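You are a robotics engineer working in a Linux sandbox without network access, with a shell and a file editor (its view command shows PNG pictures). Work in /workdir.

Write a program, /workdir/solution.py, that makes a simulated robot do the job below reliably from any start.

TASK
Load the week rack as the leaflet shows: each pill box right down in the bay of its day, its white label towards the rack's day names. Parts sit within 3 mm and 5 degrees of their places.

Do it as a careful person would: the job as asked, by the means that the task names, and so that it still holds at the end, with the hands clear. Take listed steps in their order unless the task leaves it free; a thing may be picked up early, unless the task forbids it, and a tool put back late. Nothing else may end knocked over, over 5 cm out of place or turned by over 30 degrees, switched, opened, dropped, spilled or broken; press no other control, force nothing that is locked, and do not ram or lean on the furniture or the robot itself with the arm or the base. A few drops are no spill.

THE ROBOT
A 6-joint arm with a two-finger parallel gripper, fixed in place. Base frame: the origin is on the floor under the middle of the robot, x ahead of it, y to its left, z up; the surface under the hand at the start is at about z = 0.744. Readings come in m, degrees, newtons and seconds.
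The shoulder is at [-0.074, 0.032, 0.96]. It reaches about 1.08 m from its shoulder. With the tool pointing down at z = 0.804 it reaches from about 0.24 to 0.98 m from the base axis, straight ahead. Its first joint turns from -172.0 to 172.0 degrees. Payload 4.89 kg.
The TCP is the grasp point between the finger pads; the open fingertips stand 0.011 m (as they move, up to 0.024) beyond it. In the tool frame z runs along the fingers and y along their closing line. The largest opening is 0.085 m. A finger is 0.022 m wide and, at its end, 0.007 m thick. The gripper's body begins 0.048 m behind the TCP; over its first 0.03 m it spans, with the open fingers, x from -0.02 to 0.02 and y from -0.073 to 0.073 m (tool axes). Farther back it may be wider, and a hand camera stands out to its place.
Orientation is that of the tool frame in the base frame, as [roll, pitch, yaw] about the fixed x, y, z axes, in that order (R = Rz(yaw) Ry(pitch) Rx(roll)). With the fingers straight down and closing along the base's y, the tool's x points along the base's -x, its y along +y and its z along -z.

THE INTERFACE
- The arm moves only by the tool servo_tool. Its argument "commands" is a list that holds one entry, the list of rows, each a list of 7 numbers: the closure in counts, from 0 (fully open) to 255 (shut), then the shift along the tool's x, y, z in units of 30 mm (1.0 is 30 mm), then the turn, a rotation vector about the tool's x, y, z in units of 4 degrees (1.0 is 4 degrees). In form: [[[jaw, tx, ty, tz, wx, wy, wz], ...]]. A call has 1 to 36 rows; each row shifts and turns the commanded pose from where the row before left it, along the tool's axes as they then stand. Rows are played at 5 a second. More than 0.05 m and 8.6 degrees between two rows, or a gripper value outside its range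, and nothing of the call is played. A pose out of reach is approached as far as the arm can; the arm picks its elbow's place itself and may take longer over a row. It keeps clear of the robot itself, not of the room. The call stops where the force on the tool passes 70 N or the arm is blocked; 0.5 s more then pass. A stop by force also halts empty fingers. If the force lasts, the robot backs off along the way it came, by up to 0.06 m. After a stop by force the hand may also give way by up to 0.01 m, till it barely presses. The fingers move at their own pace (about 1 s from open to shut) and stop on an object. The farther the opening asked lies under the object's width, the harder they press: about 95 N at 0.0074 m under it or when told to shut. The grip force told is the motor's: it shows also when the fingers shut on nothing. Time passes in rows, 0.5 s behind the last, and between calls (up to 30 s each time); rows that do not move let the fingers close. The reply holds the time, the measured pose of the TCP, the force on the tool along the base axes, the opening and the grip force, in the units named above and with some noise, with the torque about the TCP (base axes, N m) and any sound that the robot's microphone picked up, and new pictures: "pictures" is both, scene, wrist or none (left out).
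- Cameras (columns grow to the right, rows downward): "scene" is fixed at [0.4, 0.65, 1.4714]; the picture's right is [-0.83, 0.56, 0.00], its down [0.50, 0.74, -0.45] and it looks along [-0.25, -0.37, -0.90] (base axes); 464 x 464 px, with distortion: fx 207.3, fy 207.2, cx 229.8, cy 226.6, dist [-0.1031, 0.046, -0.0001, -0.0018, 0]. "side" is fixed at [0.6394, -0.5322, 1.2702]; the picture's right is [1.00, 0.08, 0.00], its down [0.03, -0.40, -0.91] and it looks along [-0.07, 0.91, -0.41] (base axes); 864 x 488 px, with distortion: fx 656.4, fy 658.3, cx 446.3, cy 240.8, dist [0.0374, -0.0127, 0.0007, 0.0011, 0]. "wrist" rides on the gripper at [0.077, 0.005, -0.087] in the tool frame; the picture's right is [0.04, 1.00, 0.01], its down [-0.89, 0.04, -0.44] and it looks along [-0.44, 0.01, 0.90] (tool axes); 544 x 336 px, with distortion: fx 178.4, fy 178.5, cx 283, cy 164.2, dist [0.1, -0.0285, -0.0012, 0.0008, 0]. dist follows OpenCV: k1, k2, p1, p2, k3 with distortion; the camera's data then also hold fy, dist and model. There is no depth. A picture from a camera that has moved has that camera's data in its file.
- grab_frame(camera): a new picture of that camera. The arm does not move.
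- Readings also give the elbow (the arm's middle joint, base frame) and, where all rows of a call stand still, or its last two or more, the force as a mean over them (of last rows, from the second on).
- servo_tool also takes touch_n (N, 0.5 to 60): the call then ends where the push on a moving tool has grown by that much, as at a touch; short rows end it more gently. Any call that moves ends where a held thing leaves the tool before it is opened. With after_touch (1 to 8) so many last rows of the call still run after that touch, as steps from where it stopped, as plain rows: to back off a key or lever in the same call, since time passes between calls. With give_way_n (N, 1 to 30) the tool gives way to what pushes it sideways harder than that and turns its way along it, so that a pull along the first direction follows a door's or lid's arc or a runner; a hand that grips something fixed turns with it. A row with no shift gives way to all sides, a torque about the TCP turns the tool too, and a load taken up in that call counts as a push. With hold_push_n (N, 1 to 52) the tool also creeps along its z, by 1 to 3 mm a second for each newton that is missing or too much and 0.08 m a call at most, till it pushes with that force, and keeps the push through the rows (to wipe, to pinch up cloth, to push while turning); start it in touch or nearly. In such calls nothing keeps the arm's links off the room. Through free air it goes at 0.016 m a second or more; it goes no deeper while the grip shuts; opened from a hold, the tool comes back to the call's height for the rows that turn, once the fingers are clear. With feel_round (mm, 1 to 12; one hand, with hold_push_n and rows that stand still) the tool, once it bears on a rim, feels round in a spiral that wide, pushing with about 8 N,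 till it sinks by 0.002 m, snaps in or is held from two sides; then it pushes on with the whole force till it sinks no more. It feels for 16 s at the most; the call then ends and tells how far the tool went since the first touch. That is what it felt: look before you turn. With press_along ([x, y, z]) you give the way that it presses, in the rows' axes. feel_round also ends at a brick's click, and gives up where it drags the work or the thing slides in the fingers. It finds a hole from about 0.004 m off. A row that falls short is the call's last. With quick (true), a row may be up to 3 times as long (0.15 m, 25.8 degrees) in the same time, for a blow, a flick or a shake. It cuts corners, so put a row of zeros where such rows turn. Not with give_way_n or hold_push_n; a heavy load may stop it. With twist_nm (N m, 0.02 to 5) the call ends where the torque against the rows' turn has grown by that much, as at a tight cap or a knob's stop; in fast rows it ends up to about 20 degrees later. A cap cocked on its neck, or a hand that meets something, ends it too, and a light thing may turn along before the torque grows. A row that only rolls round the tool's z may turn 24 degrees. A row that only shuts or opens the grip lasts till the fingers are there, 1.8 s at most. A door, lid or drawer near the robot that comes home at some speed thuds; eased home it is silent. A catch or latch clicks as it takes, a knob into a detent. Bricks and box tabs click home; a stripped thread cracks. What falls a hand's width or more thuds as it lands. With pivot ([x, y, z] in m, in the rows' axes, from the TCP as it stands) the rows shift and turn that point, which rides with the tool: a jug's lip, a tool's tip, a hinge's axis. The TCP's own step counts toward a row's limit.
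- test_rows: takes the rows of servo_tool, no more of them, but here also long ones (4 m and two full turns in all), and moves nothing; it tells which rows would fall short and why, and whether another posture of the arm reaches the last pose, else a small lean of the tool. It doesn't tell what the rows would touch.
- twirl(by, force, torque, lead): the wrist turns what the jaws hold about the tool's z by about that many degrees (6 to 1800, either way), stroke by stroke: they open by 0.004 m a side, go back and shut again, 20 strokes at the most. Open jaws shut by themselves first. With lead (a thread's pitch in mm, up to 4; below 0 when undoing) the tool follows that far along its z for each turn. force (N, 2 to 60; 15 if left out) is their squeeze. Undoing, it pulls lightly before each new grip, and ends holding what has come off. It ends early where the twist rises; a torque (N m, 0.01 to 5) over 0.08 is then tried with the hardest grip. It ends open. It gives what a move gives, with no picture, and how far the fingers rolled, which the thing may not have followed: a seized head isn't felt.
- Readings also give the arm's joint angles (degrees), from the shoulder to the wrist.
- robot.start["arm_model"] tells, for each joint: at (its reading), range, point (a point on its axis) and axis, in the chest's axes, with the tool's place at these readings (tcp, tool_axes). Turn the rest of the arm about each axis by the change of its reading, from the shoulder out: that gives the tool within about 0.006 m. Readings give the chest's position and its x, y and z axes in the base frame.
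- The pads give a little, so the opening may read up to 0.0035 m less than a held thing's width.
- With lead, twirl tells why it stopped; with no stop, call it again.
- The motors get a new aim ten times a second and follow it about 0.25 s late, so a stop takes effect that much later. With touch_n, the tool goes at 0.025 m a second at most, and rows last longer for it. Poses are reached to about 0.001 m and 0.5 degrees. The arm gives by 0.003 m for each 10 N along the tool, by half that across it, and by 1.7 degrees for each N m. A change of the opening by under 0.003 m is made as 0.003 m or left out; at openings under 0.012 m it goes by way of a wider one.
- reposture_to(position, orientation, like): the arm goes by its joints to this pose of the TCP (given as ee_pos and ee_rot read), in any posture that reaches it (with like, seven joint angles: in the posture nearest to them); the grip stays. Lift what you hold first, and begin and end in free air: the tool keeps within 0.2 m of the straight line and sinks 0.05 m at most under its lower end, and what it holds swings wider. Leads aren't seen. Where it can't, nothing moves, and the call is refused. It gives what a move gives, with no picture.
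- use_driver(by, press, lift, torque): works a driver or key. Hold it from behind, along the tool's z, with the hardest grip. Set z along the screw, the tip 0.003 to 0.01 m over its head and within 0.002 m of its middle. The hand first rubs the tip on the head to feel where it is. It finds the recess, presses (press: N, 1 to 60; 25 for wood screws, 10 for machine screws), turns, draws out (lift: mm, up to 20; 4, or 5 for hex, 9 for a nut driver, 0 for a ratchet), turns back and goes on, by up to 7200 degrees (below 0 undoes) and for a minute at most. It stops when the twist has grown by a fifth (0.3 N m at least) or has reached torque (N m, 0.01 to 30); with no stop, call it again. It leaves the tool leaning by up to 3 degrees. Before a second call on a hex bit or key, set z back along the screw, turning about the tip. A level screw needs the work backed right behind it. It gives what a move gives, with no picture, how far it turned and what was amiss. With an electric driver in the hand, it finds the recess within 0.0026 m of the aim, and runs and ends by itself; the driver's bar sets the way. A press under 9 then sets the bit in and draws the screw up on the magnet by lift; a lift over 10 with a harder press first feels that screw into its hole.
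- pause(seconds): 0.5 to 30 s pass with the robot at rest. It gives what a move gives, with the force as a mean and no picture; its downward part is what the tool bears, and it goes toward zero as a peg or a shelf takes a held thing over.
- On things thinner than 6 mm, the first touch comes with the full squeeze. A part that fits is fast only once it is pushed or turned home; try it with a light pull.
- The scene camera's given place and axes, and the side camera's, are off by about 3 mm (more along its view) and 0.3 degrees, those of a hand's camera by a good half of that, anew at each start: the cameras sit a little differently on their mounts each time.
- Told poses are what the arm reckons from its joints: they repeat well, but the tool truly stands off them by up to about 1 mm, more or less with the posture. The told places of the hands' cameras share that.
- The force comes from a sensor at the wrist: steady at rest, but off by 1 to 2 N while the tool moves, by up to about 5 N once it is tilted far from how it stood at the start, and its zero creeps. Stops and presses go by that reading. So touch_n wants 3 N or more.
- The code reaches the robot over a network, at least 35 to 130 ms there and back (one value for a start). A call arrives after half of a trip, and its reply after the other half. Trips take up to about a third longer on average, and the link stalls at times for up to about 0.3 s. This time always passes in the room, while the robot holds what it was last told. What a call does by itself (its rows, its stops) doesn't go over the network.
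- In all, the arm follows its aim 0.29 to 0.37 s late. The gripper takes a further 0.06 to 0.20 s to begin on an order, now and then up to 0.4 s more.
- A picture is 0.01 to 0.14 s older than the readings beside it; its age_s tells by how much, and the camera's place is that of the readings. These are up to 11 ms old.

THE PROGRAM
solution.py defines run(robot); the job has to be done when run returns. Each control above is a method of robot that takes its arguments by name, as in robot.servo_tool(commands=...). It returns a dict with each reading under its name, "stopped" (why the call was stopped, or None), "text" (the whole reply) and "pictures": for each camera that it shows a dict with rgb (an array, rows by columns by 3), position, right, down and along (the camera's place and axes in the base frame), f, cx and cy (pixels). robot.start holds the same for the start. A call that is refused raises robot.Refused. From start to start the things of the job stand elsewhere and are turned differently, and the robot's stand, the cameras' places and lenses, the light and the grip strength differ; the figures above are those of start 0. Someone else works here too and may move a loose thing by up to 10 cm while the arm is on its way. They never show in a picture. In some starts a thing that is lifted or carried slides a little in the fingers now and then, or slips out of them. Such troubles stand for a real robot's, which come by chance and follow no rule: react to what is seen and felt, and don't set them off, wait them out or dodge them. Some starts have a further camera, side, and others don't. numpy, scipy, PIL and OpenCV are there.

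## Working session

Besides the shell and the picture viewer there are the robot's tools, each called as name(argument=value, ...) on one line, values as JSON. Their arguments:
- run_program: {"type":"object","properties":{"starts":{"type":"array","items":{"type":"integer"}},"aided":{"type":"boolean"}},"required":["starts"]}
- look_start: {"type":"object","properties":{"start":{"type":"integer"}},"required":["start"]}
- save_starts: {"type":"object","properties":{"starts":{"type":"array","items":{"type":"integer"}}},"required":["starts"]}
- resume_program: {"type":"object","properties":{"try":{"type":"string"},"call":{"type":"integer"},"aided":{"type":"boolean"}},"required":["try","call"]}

Start 0 reads:
time_s: 0.0
ee_pos: [0.0515, 0.5444, 1.0121]
ee_rot: [179.9, 0.0, -179.9]
ft_force: [0.0, 0.0, 0.0]
ft_torque: [0.0, 0.0, 0.0]
finger_gap: 0.0852
finger_force: 0.1
joint angles: [76.7, 7.7, 0.0, 101.3, 109.0, 90.0, 76.6]
elbow: [0.0661, 0.0569, 1.3811]
chest position: [0.0001, 0.0002, 0.9601]
chest axes: [[1.0, 0.0, 0.0], [0.0, 1.0, 0.0], [0.0, 0.0, 1.0]]
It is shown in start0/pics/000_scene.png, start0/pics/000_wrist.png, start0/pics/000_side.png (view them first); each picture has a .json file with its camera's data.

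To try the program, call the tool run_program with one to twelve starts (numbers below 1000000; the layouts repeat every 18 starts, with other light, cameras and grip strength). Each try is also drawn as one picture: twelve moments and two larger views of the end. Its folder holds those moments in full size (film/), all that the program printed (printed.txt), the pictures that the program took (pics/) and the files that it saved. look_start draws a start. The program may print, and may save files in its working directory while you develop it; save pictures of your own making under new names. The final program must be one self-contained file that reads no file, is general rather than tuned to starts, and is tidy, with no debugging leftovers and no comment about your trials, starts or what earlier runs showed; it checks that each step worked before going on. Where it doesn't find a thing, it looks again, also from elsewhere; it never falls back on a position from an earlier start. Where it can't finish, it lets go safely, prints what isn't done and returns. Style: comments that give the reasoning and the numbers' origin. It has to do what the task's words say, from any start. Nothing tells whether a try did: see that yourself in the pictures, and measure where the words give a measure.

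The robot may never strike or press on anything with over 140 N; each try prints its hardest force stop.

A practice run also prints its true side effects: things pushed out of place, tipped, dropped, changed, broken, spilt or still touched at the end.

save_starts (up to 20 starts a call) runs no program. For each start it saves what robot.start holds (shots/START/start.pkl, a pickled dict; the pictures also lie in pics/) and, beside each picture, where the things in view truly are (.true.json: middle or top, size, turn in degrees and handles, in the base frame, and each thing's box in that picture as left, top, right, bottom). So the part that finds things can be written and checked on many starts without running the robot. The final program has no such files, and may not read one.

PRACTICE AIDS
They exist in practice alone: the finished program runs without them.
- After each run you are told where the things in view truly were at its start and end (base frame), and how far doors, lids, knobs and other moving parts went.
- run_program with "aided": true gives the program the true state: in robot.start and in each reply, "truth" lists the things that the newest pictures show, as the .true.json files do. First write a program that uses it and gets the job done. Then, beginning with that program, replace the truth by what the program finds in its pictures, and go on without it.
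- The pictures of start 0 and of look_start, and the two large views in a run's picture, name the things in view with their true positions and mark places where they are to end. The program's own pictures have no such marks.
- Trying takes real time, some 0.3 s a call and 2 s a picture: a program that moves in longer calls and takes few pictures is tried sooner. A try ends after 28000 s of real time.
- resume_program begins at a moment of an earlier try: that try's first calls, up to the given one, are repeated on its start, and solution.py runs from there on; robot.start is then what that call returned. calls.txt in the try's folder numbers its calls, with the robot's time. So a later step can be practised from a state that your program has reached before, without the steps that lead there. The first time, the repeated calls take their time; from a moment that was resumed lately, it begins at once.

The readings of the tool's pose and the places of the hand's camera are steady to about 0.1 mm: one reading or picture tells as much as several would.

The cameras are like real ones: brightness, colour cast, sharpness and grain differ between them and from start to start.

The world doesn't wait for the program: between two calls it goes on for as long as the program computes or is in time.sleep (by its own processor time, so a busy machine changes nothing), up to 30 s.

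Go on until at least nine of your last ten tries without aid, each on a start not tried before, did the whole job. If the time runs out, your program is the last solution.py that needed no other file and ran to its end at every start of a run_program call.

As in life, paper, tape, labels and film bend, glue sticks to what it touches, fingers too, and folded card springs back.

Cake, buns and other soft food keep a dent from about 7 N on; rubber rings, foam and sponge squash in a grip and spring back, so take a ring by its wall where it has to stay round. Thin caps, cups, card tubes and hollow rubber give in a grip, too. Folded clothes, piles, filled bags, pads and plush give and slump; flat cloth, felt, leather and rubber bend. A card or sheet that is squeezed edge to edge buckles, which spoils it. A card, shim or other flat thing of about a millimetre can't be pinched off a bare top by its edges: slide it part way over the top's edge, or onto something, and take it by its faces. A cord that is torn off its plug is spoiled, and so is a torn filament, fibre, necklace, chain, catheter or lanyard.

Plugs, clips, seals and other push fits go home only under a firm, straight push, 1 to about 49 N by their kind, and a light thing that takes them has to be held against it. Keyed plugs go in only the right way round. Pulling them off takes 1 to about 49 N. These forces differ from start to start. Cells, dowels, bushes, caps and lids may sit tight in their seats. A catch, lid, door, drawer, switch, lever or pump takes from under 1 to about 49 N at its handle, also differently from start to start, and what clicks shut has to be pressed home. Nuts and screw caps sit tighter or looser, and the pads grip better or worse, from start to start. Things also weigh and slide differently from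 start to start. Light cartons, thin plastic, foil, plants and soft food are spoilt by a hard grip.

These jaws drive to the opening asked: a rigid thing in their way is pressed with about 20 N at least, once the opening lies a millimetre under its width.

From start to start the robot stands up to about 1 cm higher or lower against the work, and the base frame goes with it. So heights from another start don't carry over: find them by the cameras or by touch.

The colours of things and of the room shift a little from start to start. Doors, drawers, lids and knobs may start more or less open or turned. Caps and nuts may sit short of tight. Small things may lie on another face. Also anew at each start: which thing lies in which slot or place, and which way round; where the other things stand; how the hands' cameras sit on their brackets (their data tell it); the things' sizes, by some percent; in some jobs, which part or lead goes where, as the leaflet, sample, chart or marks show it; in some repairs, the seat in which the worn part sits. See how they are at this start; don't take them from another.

```bash
cd /workdir; ls -laR . | head -50; cat start0/pics/*.json; nproc; python3 -c "import cv2,numpy,scipy;print(cv2.__version__,numpy.__version__,scipy.__version__)"
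```

```text
.:
total 16
drwxr-xr-x  4 agent agent 4096 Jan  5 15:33 .
drwxr-xr-x 22 root  root  4096 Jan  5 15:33 ..
drwxr-xr-x  2 agent agent 4096 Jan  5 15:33 pics
drwxr-xr-x  3 agent agent 4096 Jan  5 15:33 start0

./pics:
total 8
drwxr-xr-x 2 agent agent 4096 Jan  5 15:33 .
drwxr-xr-x 4 agent agent 4096 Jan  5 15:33 ..

./start0:
total 12
drwxr-xr-x 3 agent agent 4096 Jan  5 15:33 .
drwxr-xr-x 4 agent agent 4096 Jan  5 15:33 ..
drwxr-xr-x 2 agent agent 4096 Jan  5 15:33 pics

./start0/pics:
total 1168
drwxr-xr-x 2 agent agent   4096 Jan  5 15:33 .
drwxr-xr-x 3 agent agent   4096 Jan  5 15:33 ..
-rw-r--r-- 1 agent agent    269 Jan  1  1970 000_scene.json
-rw-r--r-- 1 agent agent 340811 Jan  1  1970 000_scene.png
-rw-r--r-- 1 agent agent    276 Jan  1  1970 000_side.json
-rw-r--r-- 1 agent agent 578995 Jan  1  1970 000_side.png
-rw-r--r-- 1 agent agent    274 Jan  1  1970 000_wrist.json
-rw-r--r-- 1 agent agent 247107 Jan  1  1970 000_wrist.png
{"position": [0.4, 0.65, 1.4714], "right": [-0.8277, 0.5612, 0.0], "down": [0.5024, 0.741, -0.4455], "along": [-0.25, -0.3687, -0.8953], "f": 207.3, "cx": 229.8, "cy": 226.6, "fy": 207.2, "dist": [-0.1031, 0.046, -0.0001, -0.0018, 0], "model": "radial", "age_s": 0.078}{"position": [0.6394, -0.5322, 1.2702], "right": [0.9969, 0.0784, 0.0], "down": [0.0318, -0.4042, -0.9141], "along": [-0.0717, 0.9113, -0.4055], "f": 656.4, "cx": 446.3, "cy": 240.8, "fy": 658.3, "dist": [0.0374, -0.0127, 0.0007, 0.0011, 0], "model": "radial", "age_s": 0.124}{"position": [-0.0263, 0.5484, 1.0984], "right": [-0.0432, 0.999, -0.0098], "down": [0.8949, 0.0431, 0.4441], "along": [0.4441, 0.0104, -0.8959], "f": 178.4, "cx": 283.0, "cy": 164.2, "fy": 178.5, "dist": [0.1, -0.0285, -0.0012, 0.0008, 0], "model": "radial", "age_s": 0.04}2
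4.12.0 2.3.5 1.16.1
```

View /workdir/start0/pics/000_scene.png

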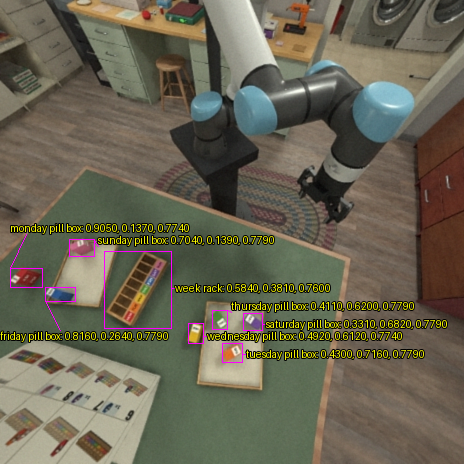

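View /workdir/start0/pics/000_wrist.png

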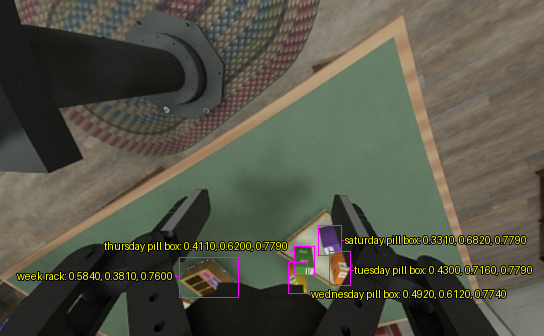

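View /workdir/start0/pics/000_side.png

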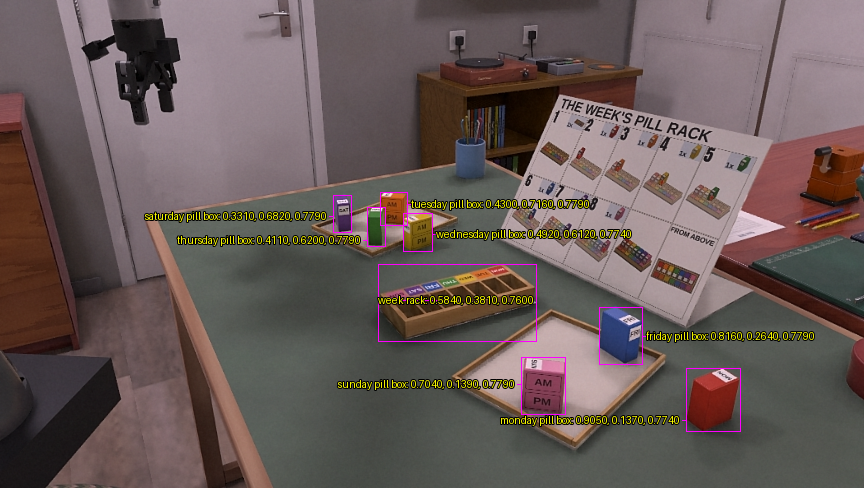

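save_starts(starts=[0,1,2,3,4,5,6,7,8,9,10,11,12,13,14,15,16,17])

```text
shots/0: start.pkl, pics/000_scene.true.json, pics/000_wrist.true.json, pics/000_side.true.json
shots/1: start.pkl, pics/000_scene.true.json, pics/000_wrist.true.json, pics/000_side.true.json
shots/2: start.pkl, pics/000_scene.true.json, pics/000_wrist.true.json, pics/000_side.true.json
shots/3: start.pkl, pics/000_scene.true.json, pics/000_wrist.true.json, pics/000_side.true.json
shots/4: start.pkl, pics/000_scene.true.json, pics/000_wrist.true.json, pics/000_side.true.json
shots/5: start.pkl, pics/000_scene.true.json, pics/000_wrist.true.json, pics/000_side.true.json
shots/6: start.pkl, pics/000_scene.true.json, pics/000_wrist.true.json, pics/000_side.true.json
shots/7: start.pkl, pics/000_scene.true.json, pics/000_wrist.true.json, pics/000_side.true.json
shots/8: start.pkl, pics/000_scene.true.json, pics/000_wrist.true.json, pics/000_side.true.json
shots/9: start.pkl, pics/000_scene.true.json, pics/000_wrist.true.json, pics/000_side.true.json
shots/10: start.pkl, pics/000_scene.true.json, pics/000_wrist.true.json, pics/000_side.true.json
shots/11: start.pkl, pics/000_scene.true.json, pics/000_wrist.true.json, pics/000_side.true.json
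shots/12: start.pkl, pics/000_scene.true.json, pics/000_wrist.true.json, pics/000_side.true.json
shots/13: start.pkl, pics/000_scene.true.json, pics/000_wrist.true.json, pics/000_side.true.json
shots/14: start.pkl, pics/000_scene.true.json, pics/000_wrist.true.json, pics/000_side.true.json
shots/15: start.pkl, pics/000_scene.true.json, pics/000_wrist.true.json, pics/000_side.true.json
shots/16: start.pkl, pics/000_scene.true.json, pics/000_wrist.true.json, pics/000_side.true.json
shots/17: start.pkl, pics/000_scene.true.json, pics/000_wrist.true.json, pics/000_side.true.json
```

look_start(start=1)

```text
time_s: 0.0
ee_pos: [0.3492, 0.4466, 1.0917]
ee_rot: [-180.0, -0.1, 179.9]
ft_force: [0.0, 0.0, 0.0]
ft_torque: [0.0, 0.0, 0.0]
finger_gap: 0.0851
finger_force: 0.0
joint angles: [42.5, 3.6, 0.0, 93.8, 97.3, 90.0, 42.6]
elbow: [0.0751, 0.023, 1.3839]
chest position: [-0.0002, -0.0002, 0.96]
chest axes: [[1.0, 0.0, 0.0], [0.0, 1.0, 0.0], [0.0, 0.0, 1.0]]
pictures: runs/002_start1/pics/000_scene.png, runs/002_start1/pics/000_wrist.png, runs/002_start1/pics/000_side.png
```

```bash
cd /workdir; cat shots/0/pics/000_scene.true.json; echo; ls shots/0/pics; python3 -c "
import pickle
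s=pickle.load(open('shots/0/start.pkl','rb'))
for k,v in s.items():
    if k=='pictures':
        for c,p in v.items(): print(c,{a:(b.shape if a=='rgb' else b) for a,b in p.items()})
    else: print(k,v)
"
```

```text
{"time_s": 0.0, "things": [{"name": "week rack", "centre": [0.584, 0.381, 0.76], "size": [0.234, 0.101, 0.032], "yaw": -148.0, "tilt": 0, "foot_top_z": [0.744, 0.776], "box": [104, 251, 171, 328]}, {"name": "monday pill box", "centre": [0.905, 0.137, 0.774], "size": [0.026, 0.05, 0.06], "yaw": 123.0, "tilt": 0, "foot_top_z": [0.744, 0.804], "box": [10, 268, 42, 287]}, {"name": "tuesday pill box", "centre": [0.43, 0.716, 0.779], "size": [0.026, 0.05, 0.06], "yaw": -97.0, "tilt": 0, "foot_top_z": [0.75, 0.809], "box": [222, 343, 242, 362]}, {"name": "wednesday pill box", "centre": [0.492, 0.612, 0.774], "size": [0.026, 0.05, 0.06], "yaw": -49.0, "tilt": 0, "foot_top_z": [0.744, 0.804], "box": [188, 323, 203, 343]}, {"name": "thursday pill box", "centre": [0.411, 0.62, 0.779], "size": [0.026, 0.05, 0.06], "yaw": -178.0, "tilt": 0, "foot_top_z": [0.75, 0.809], "box": [212, 310, 227, 329]}, {"name": "friday pill box", "centre": [0.816, 0.264, 0.779], "size": [0.026, 0.05, 0.06], "yaw": 38.0, "tilt": 0, "foot_top_z": [0.75, 0.809], "box": [45, 287, 75, 301]}, {"name": "saturday pill box", "centre": [0.331, 0.682, 0.779], "size": [0.026, 0.05, 0.06], "yaw": 21.0, "tilt": 0, "foot_top_z": [0.75, 0.809], "box": [243, 313, 262, 330]}, {"name": "sunday pill box", "centre": [0.704, 0.139, 0.779], "size": [0.026, 0.05, 0.06], "yaw": -96.0, "tilt": 0, "foot_top_z": [0.75, 0.809], "box": [69, 239, 94, 256]}]}
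000_scene.json
000_scene.png
000_scene.true.json
000_side.json
000_side.png
000_side.true.json
000_wrist.json
000_wrist.png
000_wrist.true.json
stopped None
text time_s: 0.0
ee_pos: [0.0515, 0.5444, 1.0121]
ee_rot: [179.9, 0.0, -179.9]
ft_force: [0.0, 0.0, 0.0]
ft_torque: [0.0, 0.0, 0.0]
finger_gap: 0.0852
finger_force: 0.1
joint angles: [76.7, 7.7, 0.0, 101.3, 109.0, 90.0, 76.6]
elbow: [0.0661, 0.0569, 1.3811]
chest position: [0.0001, 0.0002, 0.9601]
chest axes: [[1.0, 0.0, 0.0], [0.0, 1.0, 0.0], [0.0, 0.0, 1.0]]
time_s 0.0
ee_pos [0.0515, 0.5444, 1.0121]
ee_rot [179.9, 0.0, -179.9]
ft_force [0.0, 0.0, 0.0]
ft_torque [0.0, 0.0, 0.0]
finger_gap 0.0852
finger_force 0.1
joint angles [76.7, 7.7, 0.0, 101.3, 109.0, 90.0, 76.6]
elbow [0.0661, 0.0569, 1.3811]
chest position [0.0001, 0.0002, 0.9601]
chest axes [[1.0, 0.0, 0.0], [0.0, 1.0, 0.0], [0.0, 0.0, 1.0]]
scene {'position': array([0.4   , 0.65  , 1.4714]), 'right': array([-0.8277,  0.5612,  0.    ]), 'down': array([ 0.5024,  0.741 , -0.4455]), 'along': array([-0.25  , -0.3687, -0.8953]), 'f': 207.3, 'cx': 229.8, 'cy': 226.6, 'fy': 207.2, 'dist': array([-1.031e-01,  4.600e-02, -1.000e-04, -1.800e-03,  0.000e+00]), 'model': 'radial', 'age_s': 0.078, 'rgb': (464, 464, 3)}
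wrist {'position': array([-0.0263,  0.5484,  1.0984]), 'right': array([-0.0432,  0.999 , -0.0098]), 'down': array([0.8949, 0.0431, 0.4441]), 'along': array([ 0.4441,  0.0104, -0.8959]), 'f': 178.4, 'cx': 283.0, 'cy': 164.2, 'fy': 178.5, 'dist': array([ 0.1   , -0.0285, -0.0012,  0.0008,  0.    ]), 'model': 'radial', 'age_s': 0.04, 'rgb': (336, 544, 3)}
side {'position': array([ 0.6394, -0.5322,  1.2702]), 'right': array([0.9969, 0.0784, 0.    ]), 'down': array([ 0.0318, -0.4042, -0.9141]), 'along': array([-0.0717,  0.9113, -0.4055]), 'f': 656.4, 'cx': 446.3, 'cy': 240.8, 'fy': 658.3, 'dist': array([ 0.0374, -0.0127,  0.0007,  0.0011,  0.    ]), 'model': 'radial', 'age_s': 0.124, 'rgb': (488, 864, 3)}
arm_model {'at': [76.65, 7.66, 0.0, 101.27, 108.98, 89.98, 76.58], 'range': [[-170.0, 170.0], [-95.0, 112.0], [0.0, 0.0], [2.0, 164.0], [-66.0, 273.0], [-170.0, 170.0], [-175.0, 175.0]], 'point': [[0.06, 0.0, 0.0], [-0.0743, 0.0319, 0.0], [-0.0743, 0.0319, 0.0], [0.0663, 0.0567, 0.4212], [0.1519, 0.4175, 0.2941], [0.0283, 0.4468, 0.2941], [0.0514, 0.5442, 0.1942]], 'axis': [[0.0, 0.0, 1.0], [-0.973, 0.2308, 0.0], [0.0, 0.0, 0.0], [-0.973, 0.2308, 0.0], [0.973, -0.2308, 0.0], [-0.2308, -0.973, -0.001], [-0.0001, 0.001, -1.0]], 'slides': [False, False, False, False, False, False, False], 'tcp': [0.0513, 0.5444, 0.0521], 'tool_axes': [[-1.0, -0.0014, 0.0001], [-0.0014, 1.0, 0.001], [-0.0001, 0.001, -1.0]]}
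```

View /workdir/runs/002_start1/pics/000_side.png

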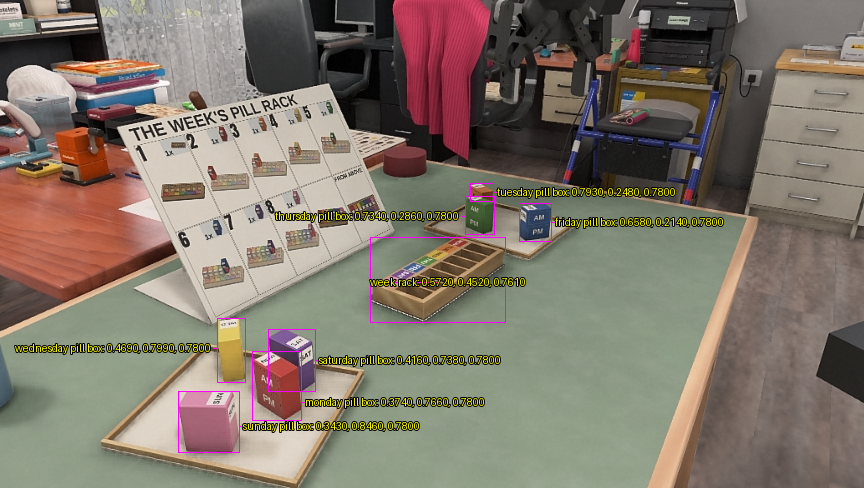

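View /workdir/runs/002_start1/pics/000_scene.png

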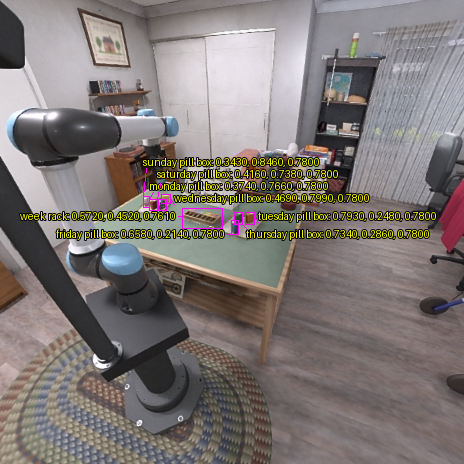

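```bash
cd /workdir; cat > survey.py <<'E'
import pickle,json,glob,numpy as np,cv2,sys
sc=[];sd=[];wr=[]
for i in range(18):
    s=pickle.load(open(f'shots/{i}/start.pkl','rb'))
    T={}
    for f in glob.glob(f'shots/{i}/pics/*.true.json'):
        for t in json.load(open(f))['things']: T[t['name']]=t
    print(i,s['ee_pos'],s['ee_rot'],s['joint angles'],s['chest position'],{c:(p['rgb'].shape,p['f'],p['position'].round(2).tolist()) for c,p in s['pictures'].items()})
    for n,t in T.items(): print('    ',n,t['centre'],t['size'],t['yaw'],t['tilt'],t['foot_top_z'])
    P=s['pictures']
    sc.append(cv2.resize(P['scene']['rgb'],(464,464)))
    wr.append(cv2.resize(P['wrist']['rgb'],(544,336)))
    sd.append(cv2.resize(P['side']['rgb'],(648,366)) if 'side' in P else np.zeros((366,648,3),np.uint8))
def m(L,n,name):
    cv2.imwrite(name,np.vstack([np.hstack(L[i:i+n]) for i in range(0,len(L),n)])[...,::-1])
m(sc[:9],3,'pics/sc0.png');m(sc[9:],3,'pics/sc1.png');m(sd[:9],3,'pics/sd0.png');m(sd[9:],3,'pics/sd1.png');m(wr,3,'pics/wr.png')
E
python3 survey.py
```

```text
0 [0.0515, 0.5444, 1.0121] [179.9, 0.0, -179.9] [76.7, 7.7, 0.0, 101.3, 109.0, 90.0, 76.6] [0.0001, 0.0002, 0.9601] {'scene': ((464, 464, 3), 207.3, [0.4, 0.65, 1.47]), 'wrist': ((336, 544, 3), 178.4, [-0.03, 0.55, 1.1]), 'side': ((488, 864, 3), 656.4, [0.64, -0.53, 1.27])}
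     week rack [0.584, 0.381, 0.76] [0.234, 0.101, 0.032] -148.0 0 [0.744, 0.776]
     monday pill box [0.905, 0.137, 0.774] [0.026, 0.05, 0.06] 123.0 0 [0.744, 0.804]
     tuesday pill box [0.43, 0.716, 0.779] [0.026, 0.05, 0.06] -97.0 0 [0.75, 0.809]
     wednesday pill box [0.492, 0.612, 0.774] [0.026, 0.05, 0.06] -49.0 0 [0.744, 0.804]
     thursday pill box [0.411, 0.62, 0.779] [0.026, 0.05, 0.06] -178.0 0 [0.75, 0.809]
     friday pill box [0.816, 0.264, 0.779] [0.026, 0.05, 0.06] 38.0 0 [0.75, 0.809]
     saturday pill box [0.331, 0.682, 0.779] [0.026, 0.05, 0.06] 21.0 0 [0.75, 0.809]
     sunday pill box [0.704, 0.139, 0.779] [0.026, 0.05, 0.06] -96.0 0 [0.75, 0.809]
1 [0.3492, 0.4466, 1.0917] [-180.0, -0.1, 179.9] [42.5, 3.6, 0.0, 93.8, 97.3, 90.0, 42.6] [-0.0002, -0.0002, 0.96] {'scene': ((464, 464, 3), 222.5, [0.05, -0.65, 1.47]), 'wrist': ((336, 544, 3), 163.9, [0.27, 0.45, 1.18]), 'side': ((488, 864, 3), 644.5, [-0.24, 0.89, 1.22])}
     week rack [0.572, 0.452, 0.761] [0.232, 0.1, 0.032] 118.0 0 [0.746, 0.777]
     monday pill box [0.374, 0.766, 0.78] [0.026, 0.049, 0.059] 114.0 0 [0.75, 0.81]
     tuesday pill box [0.793, 0.248, 0.78] [0.026, 0.049, 0.059] 89.0 0 [0.75, 0.81]
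     wednesday pill box [0.469, 0.799, 0.78] [0.026, 0.049, 0.059] 80.0 0 [0.75, 0.81]
     thursday pill box [0.734, 0.286, 0.78] [0.026, 0.049, 0.059] 104.0 0 [0.75, 0.81]
     friday pill box [0.658, 0.214, 0.78] [0.026, 0.049, 0.059] 173.0 0 [0.75, 0.81]
     saturday pill box [0.416, 0.738, 0.78] [0.026, 0.049, 0.059] -62.0 0 [0.75, 0.81]
     sunday pill box [0.343, 0.846, 0.78] [0.026, 0.049, 0.059] -27.0 0 [0.75, 0.81]
2 [0.4288, 0.4549, 1.0332] [180.0, 0.1, 179.9] [37.7, 12.3, 0.0, 92.5, 104.9, 90.0, 37.8] [-0.0, 0.0, 0.9598] {'scene': ((464, 464, 3), 226.2, [0.4, 0.65, 1.31]), 'wrist': ((336, 544, 3), 157.5, [0.35, 0.45, 1.12]), 'side': ((488, 864, 3), 663.0, [-0.33, 0.58, 1.18])}
     week rack [0.442, 0.505, 0.755] [0.23, 0.099, 0.031] -40.0 0 [0.739, 0.771]
     monday pill box [0.684, 0.284, 0.774] [0.025, 0.049, 0.059] 66.0 0 [0.745, 0.803]
     tuesday pill box [0.334, 0.762, 0.774] [0.025, 0.049, 0.059] 30.0 0 [0.745, 0.803]
     wednesday pill box [0.41, 0.722, 0.769] [0.025, 0.049, 0.059] 108.0 0 [0.739, 0.798]
     thursday pill box [0.625, 0.45, 0.769] [0.025, 0.049, 0.059] 82.0 0 [0.739, 0.798]
     friday pill box [0.341, 0.657, 0.769] [0.025, 0.049, 0.059] 110.0 0 [0.739, 0.798]
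     saturday pill box [0.775, 0.346, 0.774] [0.025, 0.049, 0.059] 172.0 0 [0.745, 0.803]
     sunday pill box [0.224, 0.717, 0.774] [0.025, 0.049, 0.059] -75.0 0 [0.745, 0.803]
     chemist tray [0.737, 0.337, 0.746] [0.198, 0.212, 0.014] -58.0 0 [0.739, 0.753]
3 [0.5108, 0.2151, 0.9971] [-180.0, 0.0, 180.0] [9.9, 2.3, 0.0, 109.4, 111.7, 90.0, 10.0] [-0.0, -0.0, 0.9601] {'scene': ((464, 464, 3), 180.8, [0.4, 0.65, 1.31]), 'wrist': ((336, 544, 3), 212.9, [0.43, 0.22, 1.08]), 'side': ((488, 864, 3), 612.7, [0.04, 1.14, 1.11])}
     week rack [0.605, 0.498, 0.757] [0.233, 0.101, 0.032] -6.0 0 [0.741, 0.773]
     monday pill box [0.913, 0.127, 0.776] [0.026, 0.05, 0.06] 6.0 0 [0.746, 0.806]
     tuesday pill box [0.514, 0.721, 0.776] [0.026, 0.05, 0.06] -113.0 0 [0.746, 0.806]
     wednesday pill box [0.451, 0.671, 0.776] [0.026, 0.05, 0.06] -159.0 0 [0.746, 0.806]
     thursday pill box [0.441, 0.725, 0.776] [0.026, 0.05, 0.06] 91.0 0 [0.746, 0.806]
     friday pill box [0.846, 0.177, 0.776] [0.026, 0.05, 0.06] 75.0 0 [0.746, 0.806]
     saturday pill box [0.865, 0.046, 0.776] [0.026, 0.05, 0.06] -152.0 0 [0.746, 0.806]
     sunday pill box [0.414, 0.815, 0.771] [0.026, 0.05, 0.06] -107.0 0 [0.741, 0.8]
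     chemist tray [0.864, 0.117, 0.748] [0.181, 0.223, 0.013] -41.0 0 [0.741, 0.754]
4 [0.1941, 0.5339, 1.0834] [179.9, 0.1, 180.0] [61.9, 6.2, 0.0, 92.2, 98.5, 90.1, 61.8] [-0.0, 0.0001, 0.96] {'scene': ((464, 464, 3), 230.8, [0.4, -0.65, 1.31]), 'wrist': ((336, 544, 3), 156.8, [0.12, 0.53, 1.17]), 'side': ((488, 864, 3), 581.2, [0.96, -0.02, 1.29])}
     week rack [0.339, 0.719, 0.762] [0.222, 0.096, 0.03] -178.0 0 [0.747, 0.777]
     monday pill box [0.781, 0.457, 0.78] [0.025, 0.047, 0.057] 119.0 0 [0.752, 0.808]
     tuesday pill box [0.669, 0.418, 0.78] [0.025, 0.047, 0.057] 172.0 0 [0.752, 0.808]
     wednesday pill box [0.176, 0.854, 0.78] [0.025, 0.047, 0.057] 150.0 0 [0.752, 0.808]
     thursday pill box [0.515, 0.595, 0.775] [0.025, 0.047, 0.057] 24.0 0 [0.747, 0.804]
     friday pill box [0.087, 0.779, 0.78] [0.025, 0.047, 0.057] -31.0 0 [0.752, 0.808]
     saturday pill box [0.046, 0.824, 0.78] [0.025, 0.047, 0.057] 67.0 0 [0.752, 0.808]
     sunday pill box [0.018, 0.96, 0.775] [0.025, 0.047, 0.057] 122.0 0 [0.747, 0.804]
5 [0.4292, 0.2143, 1.0705] [180.0, 0.1, 180.0] [11.8, -11.1, 0.0, 110.5, 99.6, 90.0, 11.8] [-0.0, 0.0002, 0.9599] {'scene': ((464, 464, 3), 256.4, [0.05, 0.65, 1.46]), 'wrist': ((336, 544, 3), 194.2, [0.36, 0.22, 1.15]), 'side': ((488, 864, 3), 619.5, [-0.3, 0.95, 1.2])}
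     week rack [0.55, 0.608, 0.748] [0.228, 0.099, 0.031] -21.0 0 [0.732, 0.763]
     monday pill box [0.702, 0.334, 0.766] [0.025, 0.049, 0.058] -27.0 0 [0.737, 0.795]
     tuesday pill box [0.271, 0.808, 0.766] [0.025, 0.049, 0.058] -21.0 0 [0.737, 0.795]
     wednesday pill box [0.413, 0.764, 0.761] [0.025, 0.049, 0.058] -69.0 0 [0.732, 0.79]
     thursday pill box [0.668, 0.508, 0.761] [0.025, 0.049, 0.058] 143.0 0 [0.732, 0.79]
     friday pill box [0.306, 0.92, 0.766] [0.025, 0.049, 0.058] 135.0 0 [0.737, 0.795]
     saturday pill box [0.218, 0.86, 0.766] [0.025, 0.049, 0.058] 73.0 0 [0.737, 0.795]
     sunday pill box [0.796, 0.354, 0.766] [0.025, 0.049, 0.058] -89.0 0 [0.737, 0.795]
6 [0.231, 0.3691, 1.0025] [-180.0, 0.0, 180.0] [45.9, -11.5, 0.0, 121.2, 109.7, 90.0, 45.9] [0.0001, 0.0, 0.96] {'scene': ((464, 464, 3), 226.6, [0.05, -0.5, 1.3]), 'wrist': ((336, 544, 3), 172.4, [0.16, 0.37, 1.08]), 'side': ((488, 864, 3), 656.4, [0.84, -0.37, 1.08])}
     week rack [0.501, 0.484, 0.748] [0.226, 0.097, 0.031] -52.0 0 [0.733, 0.764]
     monday pill box [0.829, 0.216, 0.762] [0.025, 0.048, 0.058] 7.0 0 [0.733, 0.79]
     tuesday pill box [0.277, 0.877, 0.762] [0.025, 0.048, 0.058] 138.0 0 [0.733, 0.79]
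     wednesday pill box [0.348, 0.708, 0.767] [0.025, 0.048, 0.058] -10.0 0 [0.738, 0.795]
     thursday pill box [0.72, 0.309, 0.767] [0.025, 0.048, 0.058] -159.0 0 [0.738, 0.795]
     friday pill box [0.292, 0.651, 0.767] [0.025, 0.048, 0.058] 172.0 0 [0.738, 0.795]
     saturday pill box [0.759, 0.424, 0.767] [0.025, 0.048, 0.058] -32.0 0 [0.738, 0.795]
     sunday pill box [0.329, 0.796, 0.767] [0.025, 0.048, 0.058] 31.0 0 [0.738, 0.795]
     pill box tray [0.305, 0.717, 0.739] [0.185, 0.234, 0.013] -58.0 0 [0.733, 0.746]
7 [-0.1536, 0.4965, 1.0082] [-179.9, -0.1, -180.0] [98.9, 7.4, 0.0, 102.2, 109.4, 89.9, 98.8] [-0.0, -0.0001, 0.9601] {'scene': ((464, 464, 3), 225.2, [0.4, -0.5, 1.46]), 'wrist': ((336, 544, 3), 213.5, [-0.23, 0.49, 1.09]), 'side': ((488, 864, 3), 669.6, [-0.54, 0.79, 1.18])}
     week rack [0.44, 0.716, 0.748] [0.218, 0.094, 0.03] -128.0 0 [0.733, 0.763]
     monday pill box [0.875, 0.486, 0.761] [0.024, 0.046, 0.056] 44.0 0 [0.733, 0.789]
     tuesday pill box [0.203, 0.797, 0.766] [0.024, 0.046, 0.056] -139.0 0 [0.738, 0.793]
     wednesday pill box [0.363, 0.813, 0.761] [0.024, 0.046, 0.056] -58.0 0 [0.733, 0.789]
     thursday pill box [0.156, 0.86, 0.766] [0.024, 0.046, 0.056] -115.0 0 [0.738, 0.793]
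     friday pill box [0.692, 0.537, 0.766] [0.024, 0.046, 0.056] -101.0 0 [0.738, 0.793]
     saturday pill box [0.671, 0.436, 0.766] [0.024, 0.046, 0.056] 8.0 0 [0.738, 0.793]
     sunday pill box [0.179, 0.961, 0.766] [0.024, 0.046, 0.056] -151.0 0 [0.738, 0.793]
8 [0.2004, 0.3961, 1.0488] [-180.0, 0.0, -180.0] [51.9, -11.4, 0.0, 114.1, 102.6, 90.0, 51.9] [-0.0, 0.0002, 0.9599] {'scene': ((464, 464, 3), 226.4, [0.05, -0.65, 1.46]), 'wrist': ((336, 544, 3), 151.0, [0.12, 0.4, 1.14]), 'side': ((488, 864, 3), 663.0, [-0.46, 0.79, 1.11])}
     week rack [0.451, 0.632, 0.746] [0.22, 0.095, 0.03] 9.0 0 [0.731, 0.761]
     monday pill box [0.297, 0.963, 0.764] [0.024, 0.047, 0.056] -121.0 0 [0.736, 0.792]
     tuesday pill box [0.797, 0.431, 0.764] [0.024, 0.047, 0.056] 170.0 0 [0.736, 0.792]
     wednesday pill box [0.189, 0.874, 0.764] [0.024, 0.047, 0.056] 78.0 0 [0.736, 0.792]
     thursday pill box [0.658, 0.653, 0.759] [0.024, 0.047, 0.056] 175.0 0 [0.731, 0.787]
     friday pill box [0.252, 0.854, 0.764] [0.024, 0.047, 0.056] -133.0 0 [0.736, 0.792]
     saturday pill box [0.757, 0.514, 0.764] [0.024, 0.047, 0.056] 44.0 0 [0.736, 0.792]
     sunday pill box [0.236, 0.973, 0.764] [0.024, 0.047, 0.056] 143.0 0 [0.736, 0.792]
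9 [0.6291, -0.0845, 1.0422] [180.0, -0.1, -179.9] [-21.9, 10.7, 0.0, 93.0, 103.7, 90.0, -22.0] [-0.0001, 0.0, 0.9601] {'scene': ((464, 464, 3), 204.7, [0.22, -0.5, 1.31]), 'wrist': ((336, 544, 3), 210.9, [0.55, -0.09, 1.13]), 'side': ((488, 864, 3), 683.1, [-0.47, 1.25, 1.23])}
     week rack [0.575, 0.443, 0.764] [0.231, 0.1, 0.031] 54.0 0 [0.748, 0.779]
     monday pill box [0.371, 0.867, 0.783] [0.026, 0.049, 0.059] 36.0 0 [0.753, 0.812]
     tuesday pill box [0.746, 0.221, 0.783] [0.026, 0.049, 0.059] 53.0 0 [0.753, 0.812]
     wednesday pill box [0.51, 0.692, 0.777] [0.026, 0.049, 0.059] -159.0 0 [0.748, 0.807]
     thursday pill box [0.732, 0.408, 0.777] [0.026, 0.049, 0.059] -175.0 0 [0.748, 0.807]
     friday pill box [0.323, 0.838, 0.783] [0.026, 0.049, 0.059] -60.0 0 [0.753, 0.812]
     saturday pill box [0.848, 0.321, 0.783] [0.026, 0.049, 0.059] 21.0 0 [0.753, 0.812]
     sunday pill box [0.426, 0.794, 0.783] [0.026, 0.049, 0.059] 162.0 0 [0.753, 0.812]
10 [-0.1419, 0.6025, 1.0118] [180.0, 0.0, 180.0] [96.4, 19.8, 0.0, 85.9, 105.7, 90.0, 96.4] [0.0001, 0.0, 0.9599] {'scene': ((464, 464, 3), 223.9, [0.22, -0.65, 1.47]), 'wrist': ((336, 544, 3), 194.3, [-0.22, 0.6, 1.1]), 'side': ((488, 864, 3), 676.3, [-0.38, 1.01, 1.33])}
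     week rack [0.503, 0.664, 0.758] [0.221, 0.096, 0.03] -166.0 0 [0.743, 0.774]
     monday pill box [0.892, 0.367, 0.772] [0.024, 0.047, 0.056] -63.0 0 [0.743, 0.8]
     tuesday pill box [0.31, 0.847, 0.777] [0.024, 0.047, 0.056] 43.0 0 [0.749, 0.805]
     wednesday pill box [0.298, 0.771, 0.777] [0.024, 0.047, 0.056] 49.0 0 [0.749, 0.805]
     thursday pill box [0.227, 0.842, 0.777] [0.024, 0.047, 0.056] 178.0 0 [0.749, 0.805]
     friday pill box [0.318, 0.689, 0.772] [0.024, 0.047, 0.056] 85.0 0 [0.743, 0.8]
     saturday pill box [0.653, 0.47, 0.777] [0.024, 0.047, 0.056] -156.0 0 [0.749, 0.805]
     sunday pill box [0.765, 0.492, 0.777] [0.024, 0.047, 0.056] -123.0 0 [0.749, 0.805]
11 [0.2136, 0.5229, 1.0237] [180.0, 0.0, -180.0] [59.4, 7.3, 0.0, 99.9, 107.2, 90.0, 59.4] [-0.0, -0.0001, 0.9599] {'scene': ((464, 464, 3), 209.4, [0.05, -0.5, 1.32]), 'wrist': ((336, 544, 3), 137.8, [0.14, 0.52, 1.11]), 'side': ((488, 864, 3), 649.9, [0.86, -0.67, 1.33])}
     week rack [0.643, 0.578, 0.764] [0.233, 0.101, 0.032] 39.0 0 [0.748, 0.78]
     monday pill box [0.428, 0.805, 0.783] [0.026, 0.05, 0.059] 64.0 0 [0.753, 0.813]
     tuesday pill box [0.852, 0.207, 0.783] [0.026, 0.05, 0.059] -124.0 0 [0.753, 0.813]
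     wednesday pill box [0.498, 0.754, 0.783] [0.026, 0.05, 0.059] -102.0 0 [0.753, 0.813]
     thursday pill box [0.783, 0.276, 0.783] [0.026, 0.05, 0.059] -118.0 0 [0.753, 0.813]
     friday pill box [0.532, 0.657, 0.778] [0.026, 0.05, 0.059] -75.0 0 [0.748, 0.808]
     saturday pill box [0.74, 0.236, 0.783] [0.026, 0.05, 0.059] -59.0 0 [0.753, 0.813]
     sunday pill box [0.515, 0.81, 0.783] [0.026, 0.05, 0.059] -34.0 0 [0.753, 0.813]
     pill box tray [0.45, 0.78, 0.755] [0.177, 0.209, 0.013] -66.0 0 [0.748, 0.761]
12 [-0.0119, 0.5623, 1.0695] [180.0, 0.0, -180.0] [83.6, 8.8, 0.0, 91.3, 100.1, 90.0, 83.6] [0.0001, 0.0001, 0.9601] {'scene': ((464, 464, 3), 205.6, [0.05, -0.5, 1.31]), 'wrist': ((336, 544, 3), 143.6, [-0.09, 0.56, 1.15]), 'side': ((488, 864, 3), 656.4, [0.56, -0.46, 1.11])}
     week rack [0.544, 0.614, 0.755] [0.23, 0.099, 0.031] -26.0 0 [0.74, 0.771]
     monday pill box [0.909, 0.346, 0.769] [0.025, 0.049, 0.059] 57.0 0 [0.74, 0.798]
     tuesday pill box [0.339, 0.842, 0.774] [0.025, 0.049, 0.059] -76.0 0 [0.744, 0.803]
     wednesday pill box [0.49, 0.798, 0.769] [0.025, 0.049, 0.059] 95.0 0 [0.74, 0.798]
     thursday pill box [0.456, 0.886, 0.774] [0.025, 0.049, 0.059] 109.0 0 [0.744, 0.803]
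     friday pill box [0.441, 0.747, 0.769] [0.025, 0.049, 0.059] 118.0 0 [0.74, 0.798]
     saturday pill box [0.787, 0.483, 0.774] [0.025, 0.049, 0.059] -173.0 0 [0.744, 0.803]
     sunday pill box [0.71, 0.379, 0.774] [0.025, 0.049, 0.059] 55.0 0 [0.744, 0.803]
13 [0.2624, 0.5903, 0.9989] [180.0, 0.0, -180.0] [58.7, 18.8, 0.0, 89.2, 108.0, 90.0, 58.7] [-0.0, -0.0, 0.9602] {'scene': ((464, 464, 3), 235.1, [0.05, -0.5, 1.32]), 'wrist': ((336, 544, 3), 152.6, [0.18, 0.59, 1.08]), 'side': ((488, 864, 3), 669.6, [0.85, -0.07, 1.22])}
     week rack [0.495, 0.675, 0.765] [0.23, 0.099, 0.031] -107.0 0 [0.749, 0.78]
     monday pill box [0.799, 0.523, 0.784] [0.025, 0.049, 0.059] -171.0 0 [0.754, 0.813]
     tuesday pill box [0.66, 0.494, 0.784] [0.025, 0.049, 0.059] -80.0 0 [0.754, 0.813]
     wednesday pill box [0.417, 0.893, 0.778] [0.025, 0.049, 0.059] 54.0 0 [0.749, 0.808]
     thursday pill box [0.206, 0.891, 0.784] [0.025, 0.049, 0.059] 102.0 0 [0.754, 0.813]
     friday pill box [0.346, 0.818, 0.778] [0.025, 0.049, 0.059] 57.0 0 [0.749, 0.808]
     saturday pill box [0.744, 0.572, 0.784] [0.025, 0.049, 0.059] -161.0 0 [0.754, 0.813]
     sunday pill box [0.252, 0.995, 0.784] [0.025, 0.049, 0.059] 177.0 0 [0.754, 0.813]
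     pill box tray [0.244, 0.951, 0.756] [0.176, 0.227, 0.013] -48.0 0 [0.749, 0.762]
14 [0.3101, 0.3294, 1.0925] [180.0, 0.0, -180.0] [33.9, -13.5, 0.0, 109.2, 95.7, 90.0, 33.9] [0.0001, -0.0001, 0.9601] {'scene': ((464, 464, 3), 203.6, [0.4, -0.65, 1.32]), 'wrist': ((336, 544, 3), 126.0, [0.23, 0.33, 1.18]), 'side': ((488, 864, 3), 689.9, [-0.44, 0.33, 1.11])}
     week rack [0.404, 0.636, 0.764] [0.231, 0.1, 0.031] -6.0 0 [0.748, 0.78]
     monday pill box [0.759, 0.508, 0.778] [0.026, 0.049, 0.059] -126.0 0 [0.748, 0.807]
     tuesday pill box [0.238, 0.829, 0.783] [0.026, 0.049, 0.059] -157.0 0 [0.753, 0.812]
     wednesday pill box [0.304, 0.875, 0.783] [0.026, 0.049, 0.059] 127.0 0 [0.753, 0.812]
     thursday pill box [0.617, 0.583, 0.778] [0.026, 0.049, 0.059] -119.0 0 [0.748, 0.807]
     friday pill box [0.187, 0.876, 0.783] [0.026, 0.049, 0.059] -70.0 0 [0.753, 0.812]
     saturday pill box [0.578, 0.396, 0.783] [0.026, 0.049, 0.059] -78.0 0 [0.753, 0.812]
     sunday pill box [0.267, 0.959, 0.783] [0.026, 0.049, 0.059] -2.0 0 [0.753, 0.812]
15 [0.018, 0.4332, 1.005] [-180.0, 0.0, 179.9] [77.6, -7.3, 0.0, 117.4, 110.1, 90.0, 77.8] [-0.0002, 0.0, 0.9601] {'scene': ((464, 464, 3), 182.6, [0.4, 0.5, 1.47]), 'wrist': ((336, 544, 3), 126.3, [-0.06, 0.43, 1.09]), 'side': ((488, 864, 3), 649.9, [0.94, -0.61, 1.24])}
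     week rack [0.507, 0.517, 0.762] [0.228, 0.098, 0.031] -53.0 0 [0.747, 0.778]
     monday pill box [0.743, 0.359, 0.781] [0.025, 0.048, 0.058] 137.0 0 [0.752, 0.81]
     tuesday pill box [0.662, 0.281, 0.781] [0.025, 0.048, 0.058] -95.0 0 [0.752, 0.81]
     wednesday pill box [0.346, 0.659, 0.781] [0.025, 0.048, 0.058] 178.0 0 [0.752, 0.81]
     thursday pill box [0.263, 0.7, 0.781] [0.025, 0.048, 0.058] -110.0 0 [0.752, 0.81]
     friday pill box [0.373, 0.724, 0.781] [0.025, 0.048, 0.058] 179.0 0 [0.752, 0.81]
     saturday pill box [0.688, 0.392, 0.781] [0.025, 0.048, 0.058] 163.0 0 [0.752, 0.81]
     sunday pill box [0.345, 0.925, 0.776] [0.025, 0.048, 0.058] -124.0 0 [0.747, 0.805]
16 [0.2293, 0.5836, 1.0552] [180.0, 0.0, -180.0] [61.1, 14.7, 0.0, 86.2, 100.9, 90.0, 61.1] [0.0, -0.0001, 0.96] {'scene': ((464, 464, 3), 247.2, [0.05, -0.5, 1.47]), 'wrist': ((336, 544, 3), 155.6, [0.15, 0.58, 1.14]), 'side': ((488, 864, 3), 663.0, [0.94, -0.07, 1.09])}
     week rack [0.353, 0.753, 0.756] [0.226, 0.098, 0.031] -113.0 0 [0.741, 0.772]
     monday pill box [0.199, 0.923, 0.775] [0.025, 0.048, 0.058] 78.0 0 [0.746, 0.804]
     tuesday pill box [0.646, 0.512, 0.775] [0.025, 0.048, 0.058] -33.0 0 [0.746, 0.804]
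     wednesday pill box [0.182, 0.859, 0.775] [0.025, 0.048, 0.058] -171.0 0 [0.746, 0.804]
     thursday pill box [0.593, 0.651, 0.77] [0.025, 0.048, 0.058] -55.0 0 [0.741, 0.799]
     friday pill box [0.127, 0.993, 0.775] [0.025, 0.048, 0.058] 58.0 0 [0.746, 0.804]
     saturday pill box [0.046, 0.876, 0.775] [0.025, 0.048, 0.058] 28.0 0 [0.746, 0.804]
     sunday pill box [0.758, 0.476, 0.775] [0.025, 0.048, 0.058] -172.0 0 [0.746, 0.804]
17 [0.4515, 0.2762, 1.0533] [180.0, 0.0, 180.0] [19.0, -2.9, 0.0, 106.0, 103.1, 90.0, 19.0] [-0.0, -0.0, 0.96] {'scene': ((464, 464, 3), 254.6, [0.22, -0.65, 1.47]), 'wrist': ((336, 544, 3), 173.3, [0.38, 0.27, 1.14]), 'side': ((488, 864, 3), 659.1, [1.04, 0.07, 1.07])}
     week rack [0.396, 0.604, 0.755] [0.22, 0.095, 0.03] 83.0 0 [0.74, 0.77]
     monday pill box [0.704, 0.491, 0.774] [0.024, 0.047, 0.056] 17.0 0 [0.746, 0.802]
     tuesday pill box [0.048, 0.794, 0.774] [0.024, 0.047, 0.056] 133.0 0 [0.746, 0.802]
     wednesday pill box [0.296, 0.851, 0.769] [0.024, 0.047, 0.056] -53.0 0 [0.74, 0.797]
     thursday pill box [0.599, 0.487, 0.774] [0.024, 0.047, 0.056] -126.0 0 [0.746, 0.802]
     friday pill box [0.16, 0.794, 0.774] [0.024, 0.047, 0.056] 109.0 0 [0.746, 0.802]
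     saturday pill box [0.107, 0.907, 0.774] [0.024, 0.047, 0.056] -140.0 0 [0.746, 0.802]
     sunday pill box [0.64, 0.401, 0.774] [0.024, 0.047, 0.056] 161.0 0 [0.746, 0.802]
     chemist tray [0.639, 0.459, 0.747] [0.202, 0.211, 0.013] -33.0 0 [0.74, 0.754]
```

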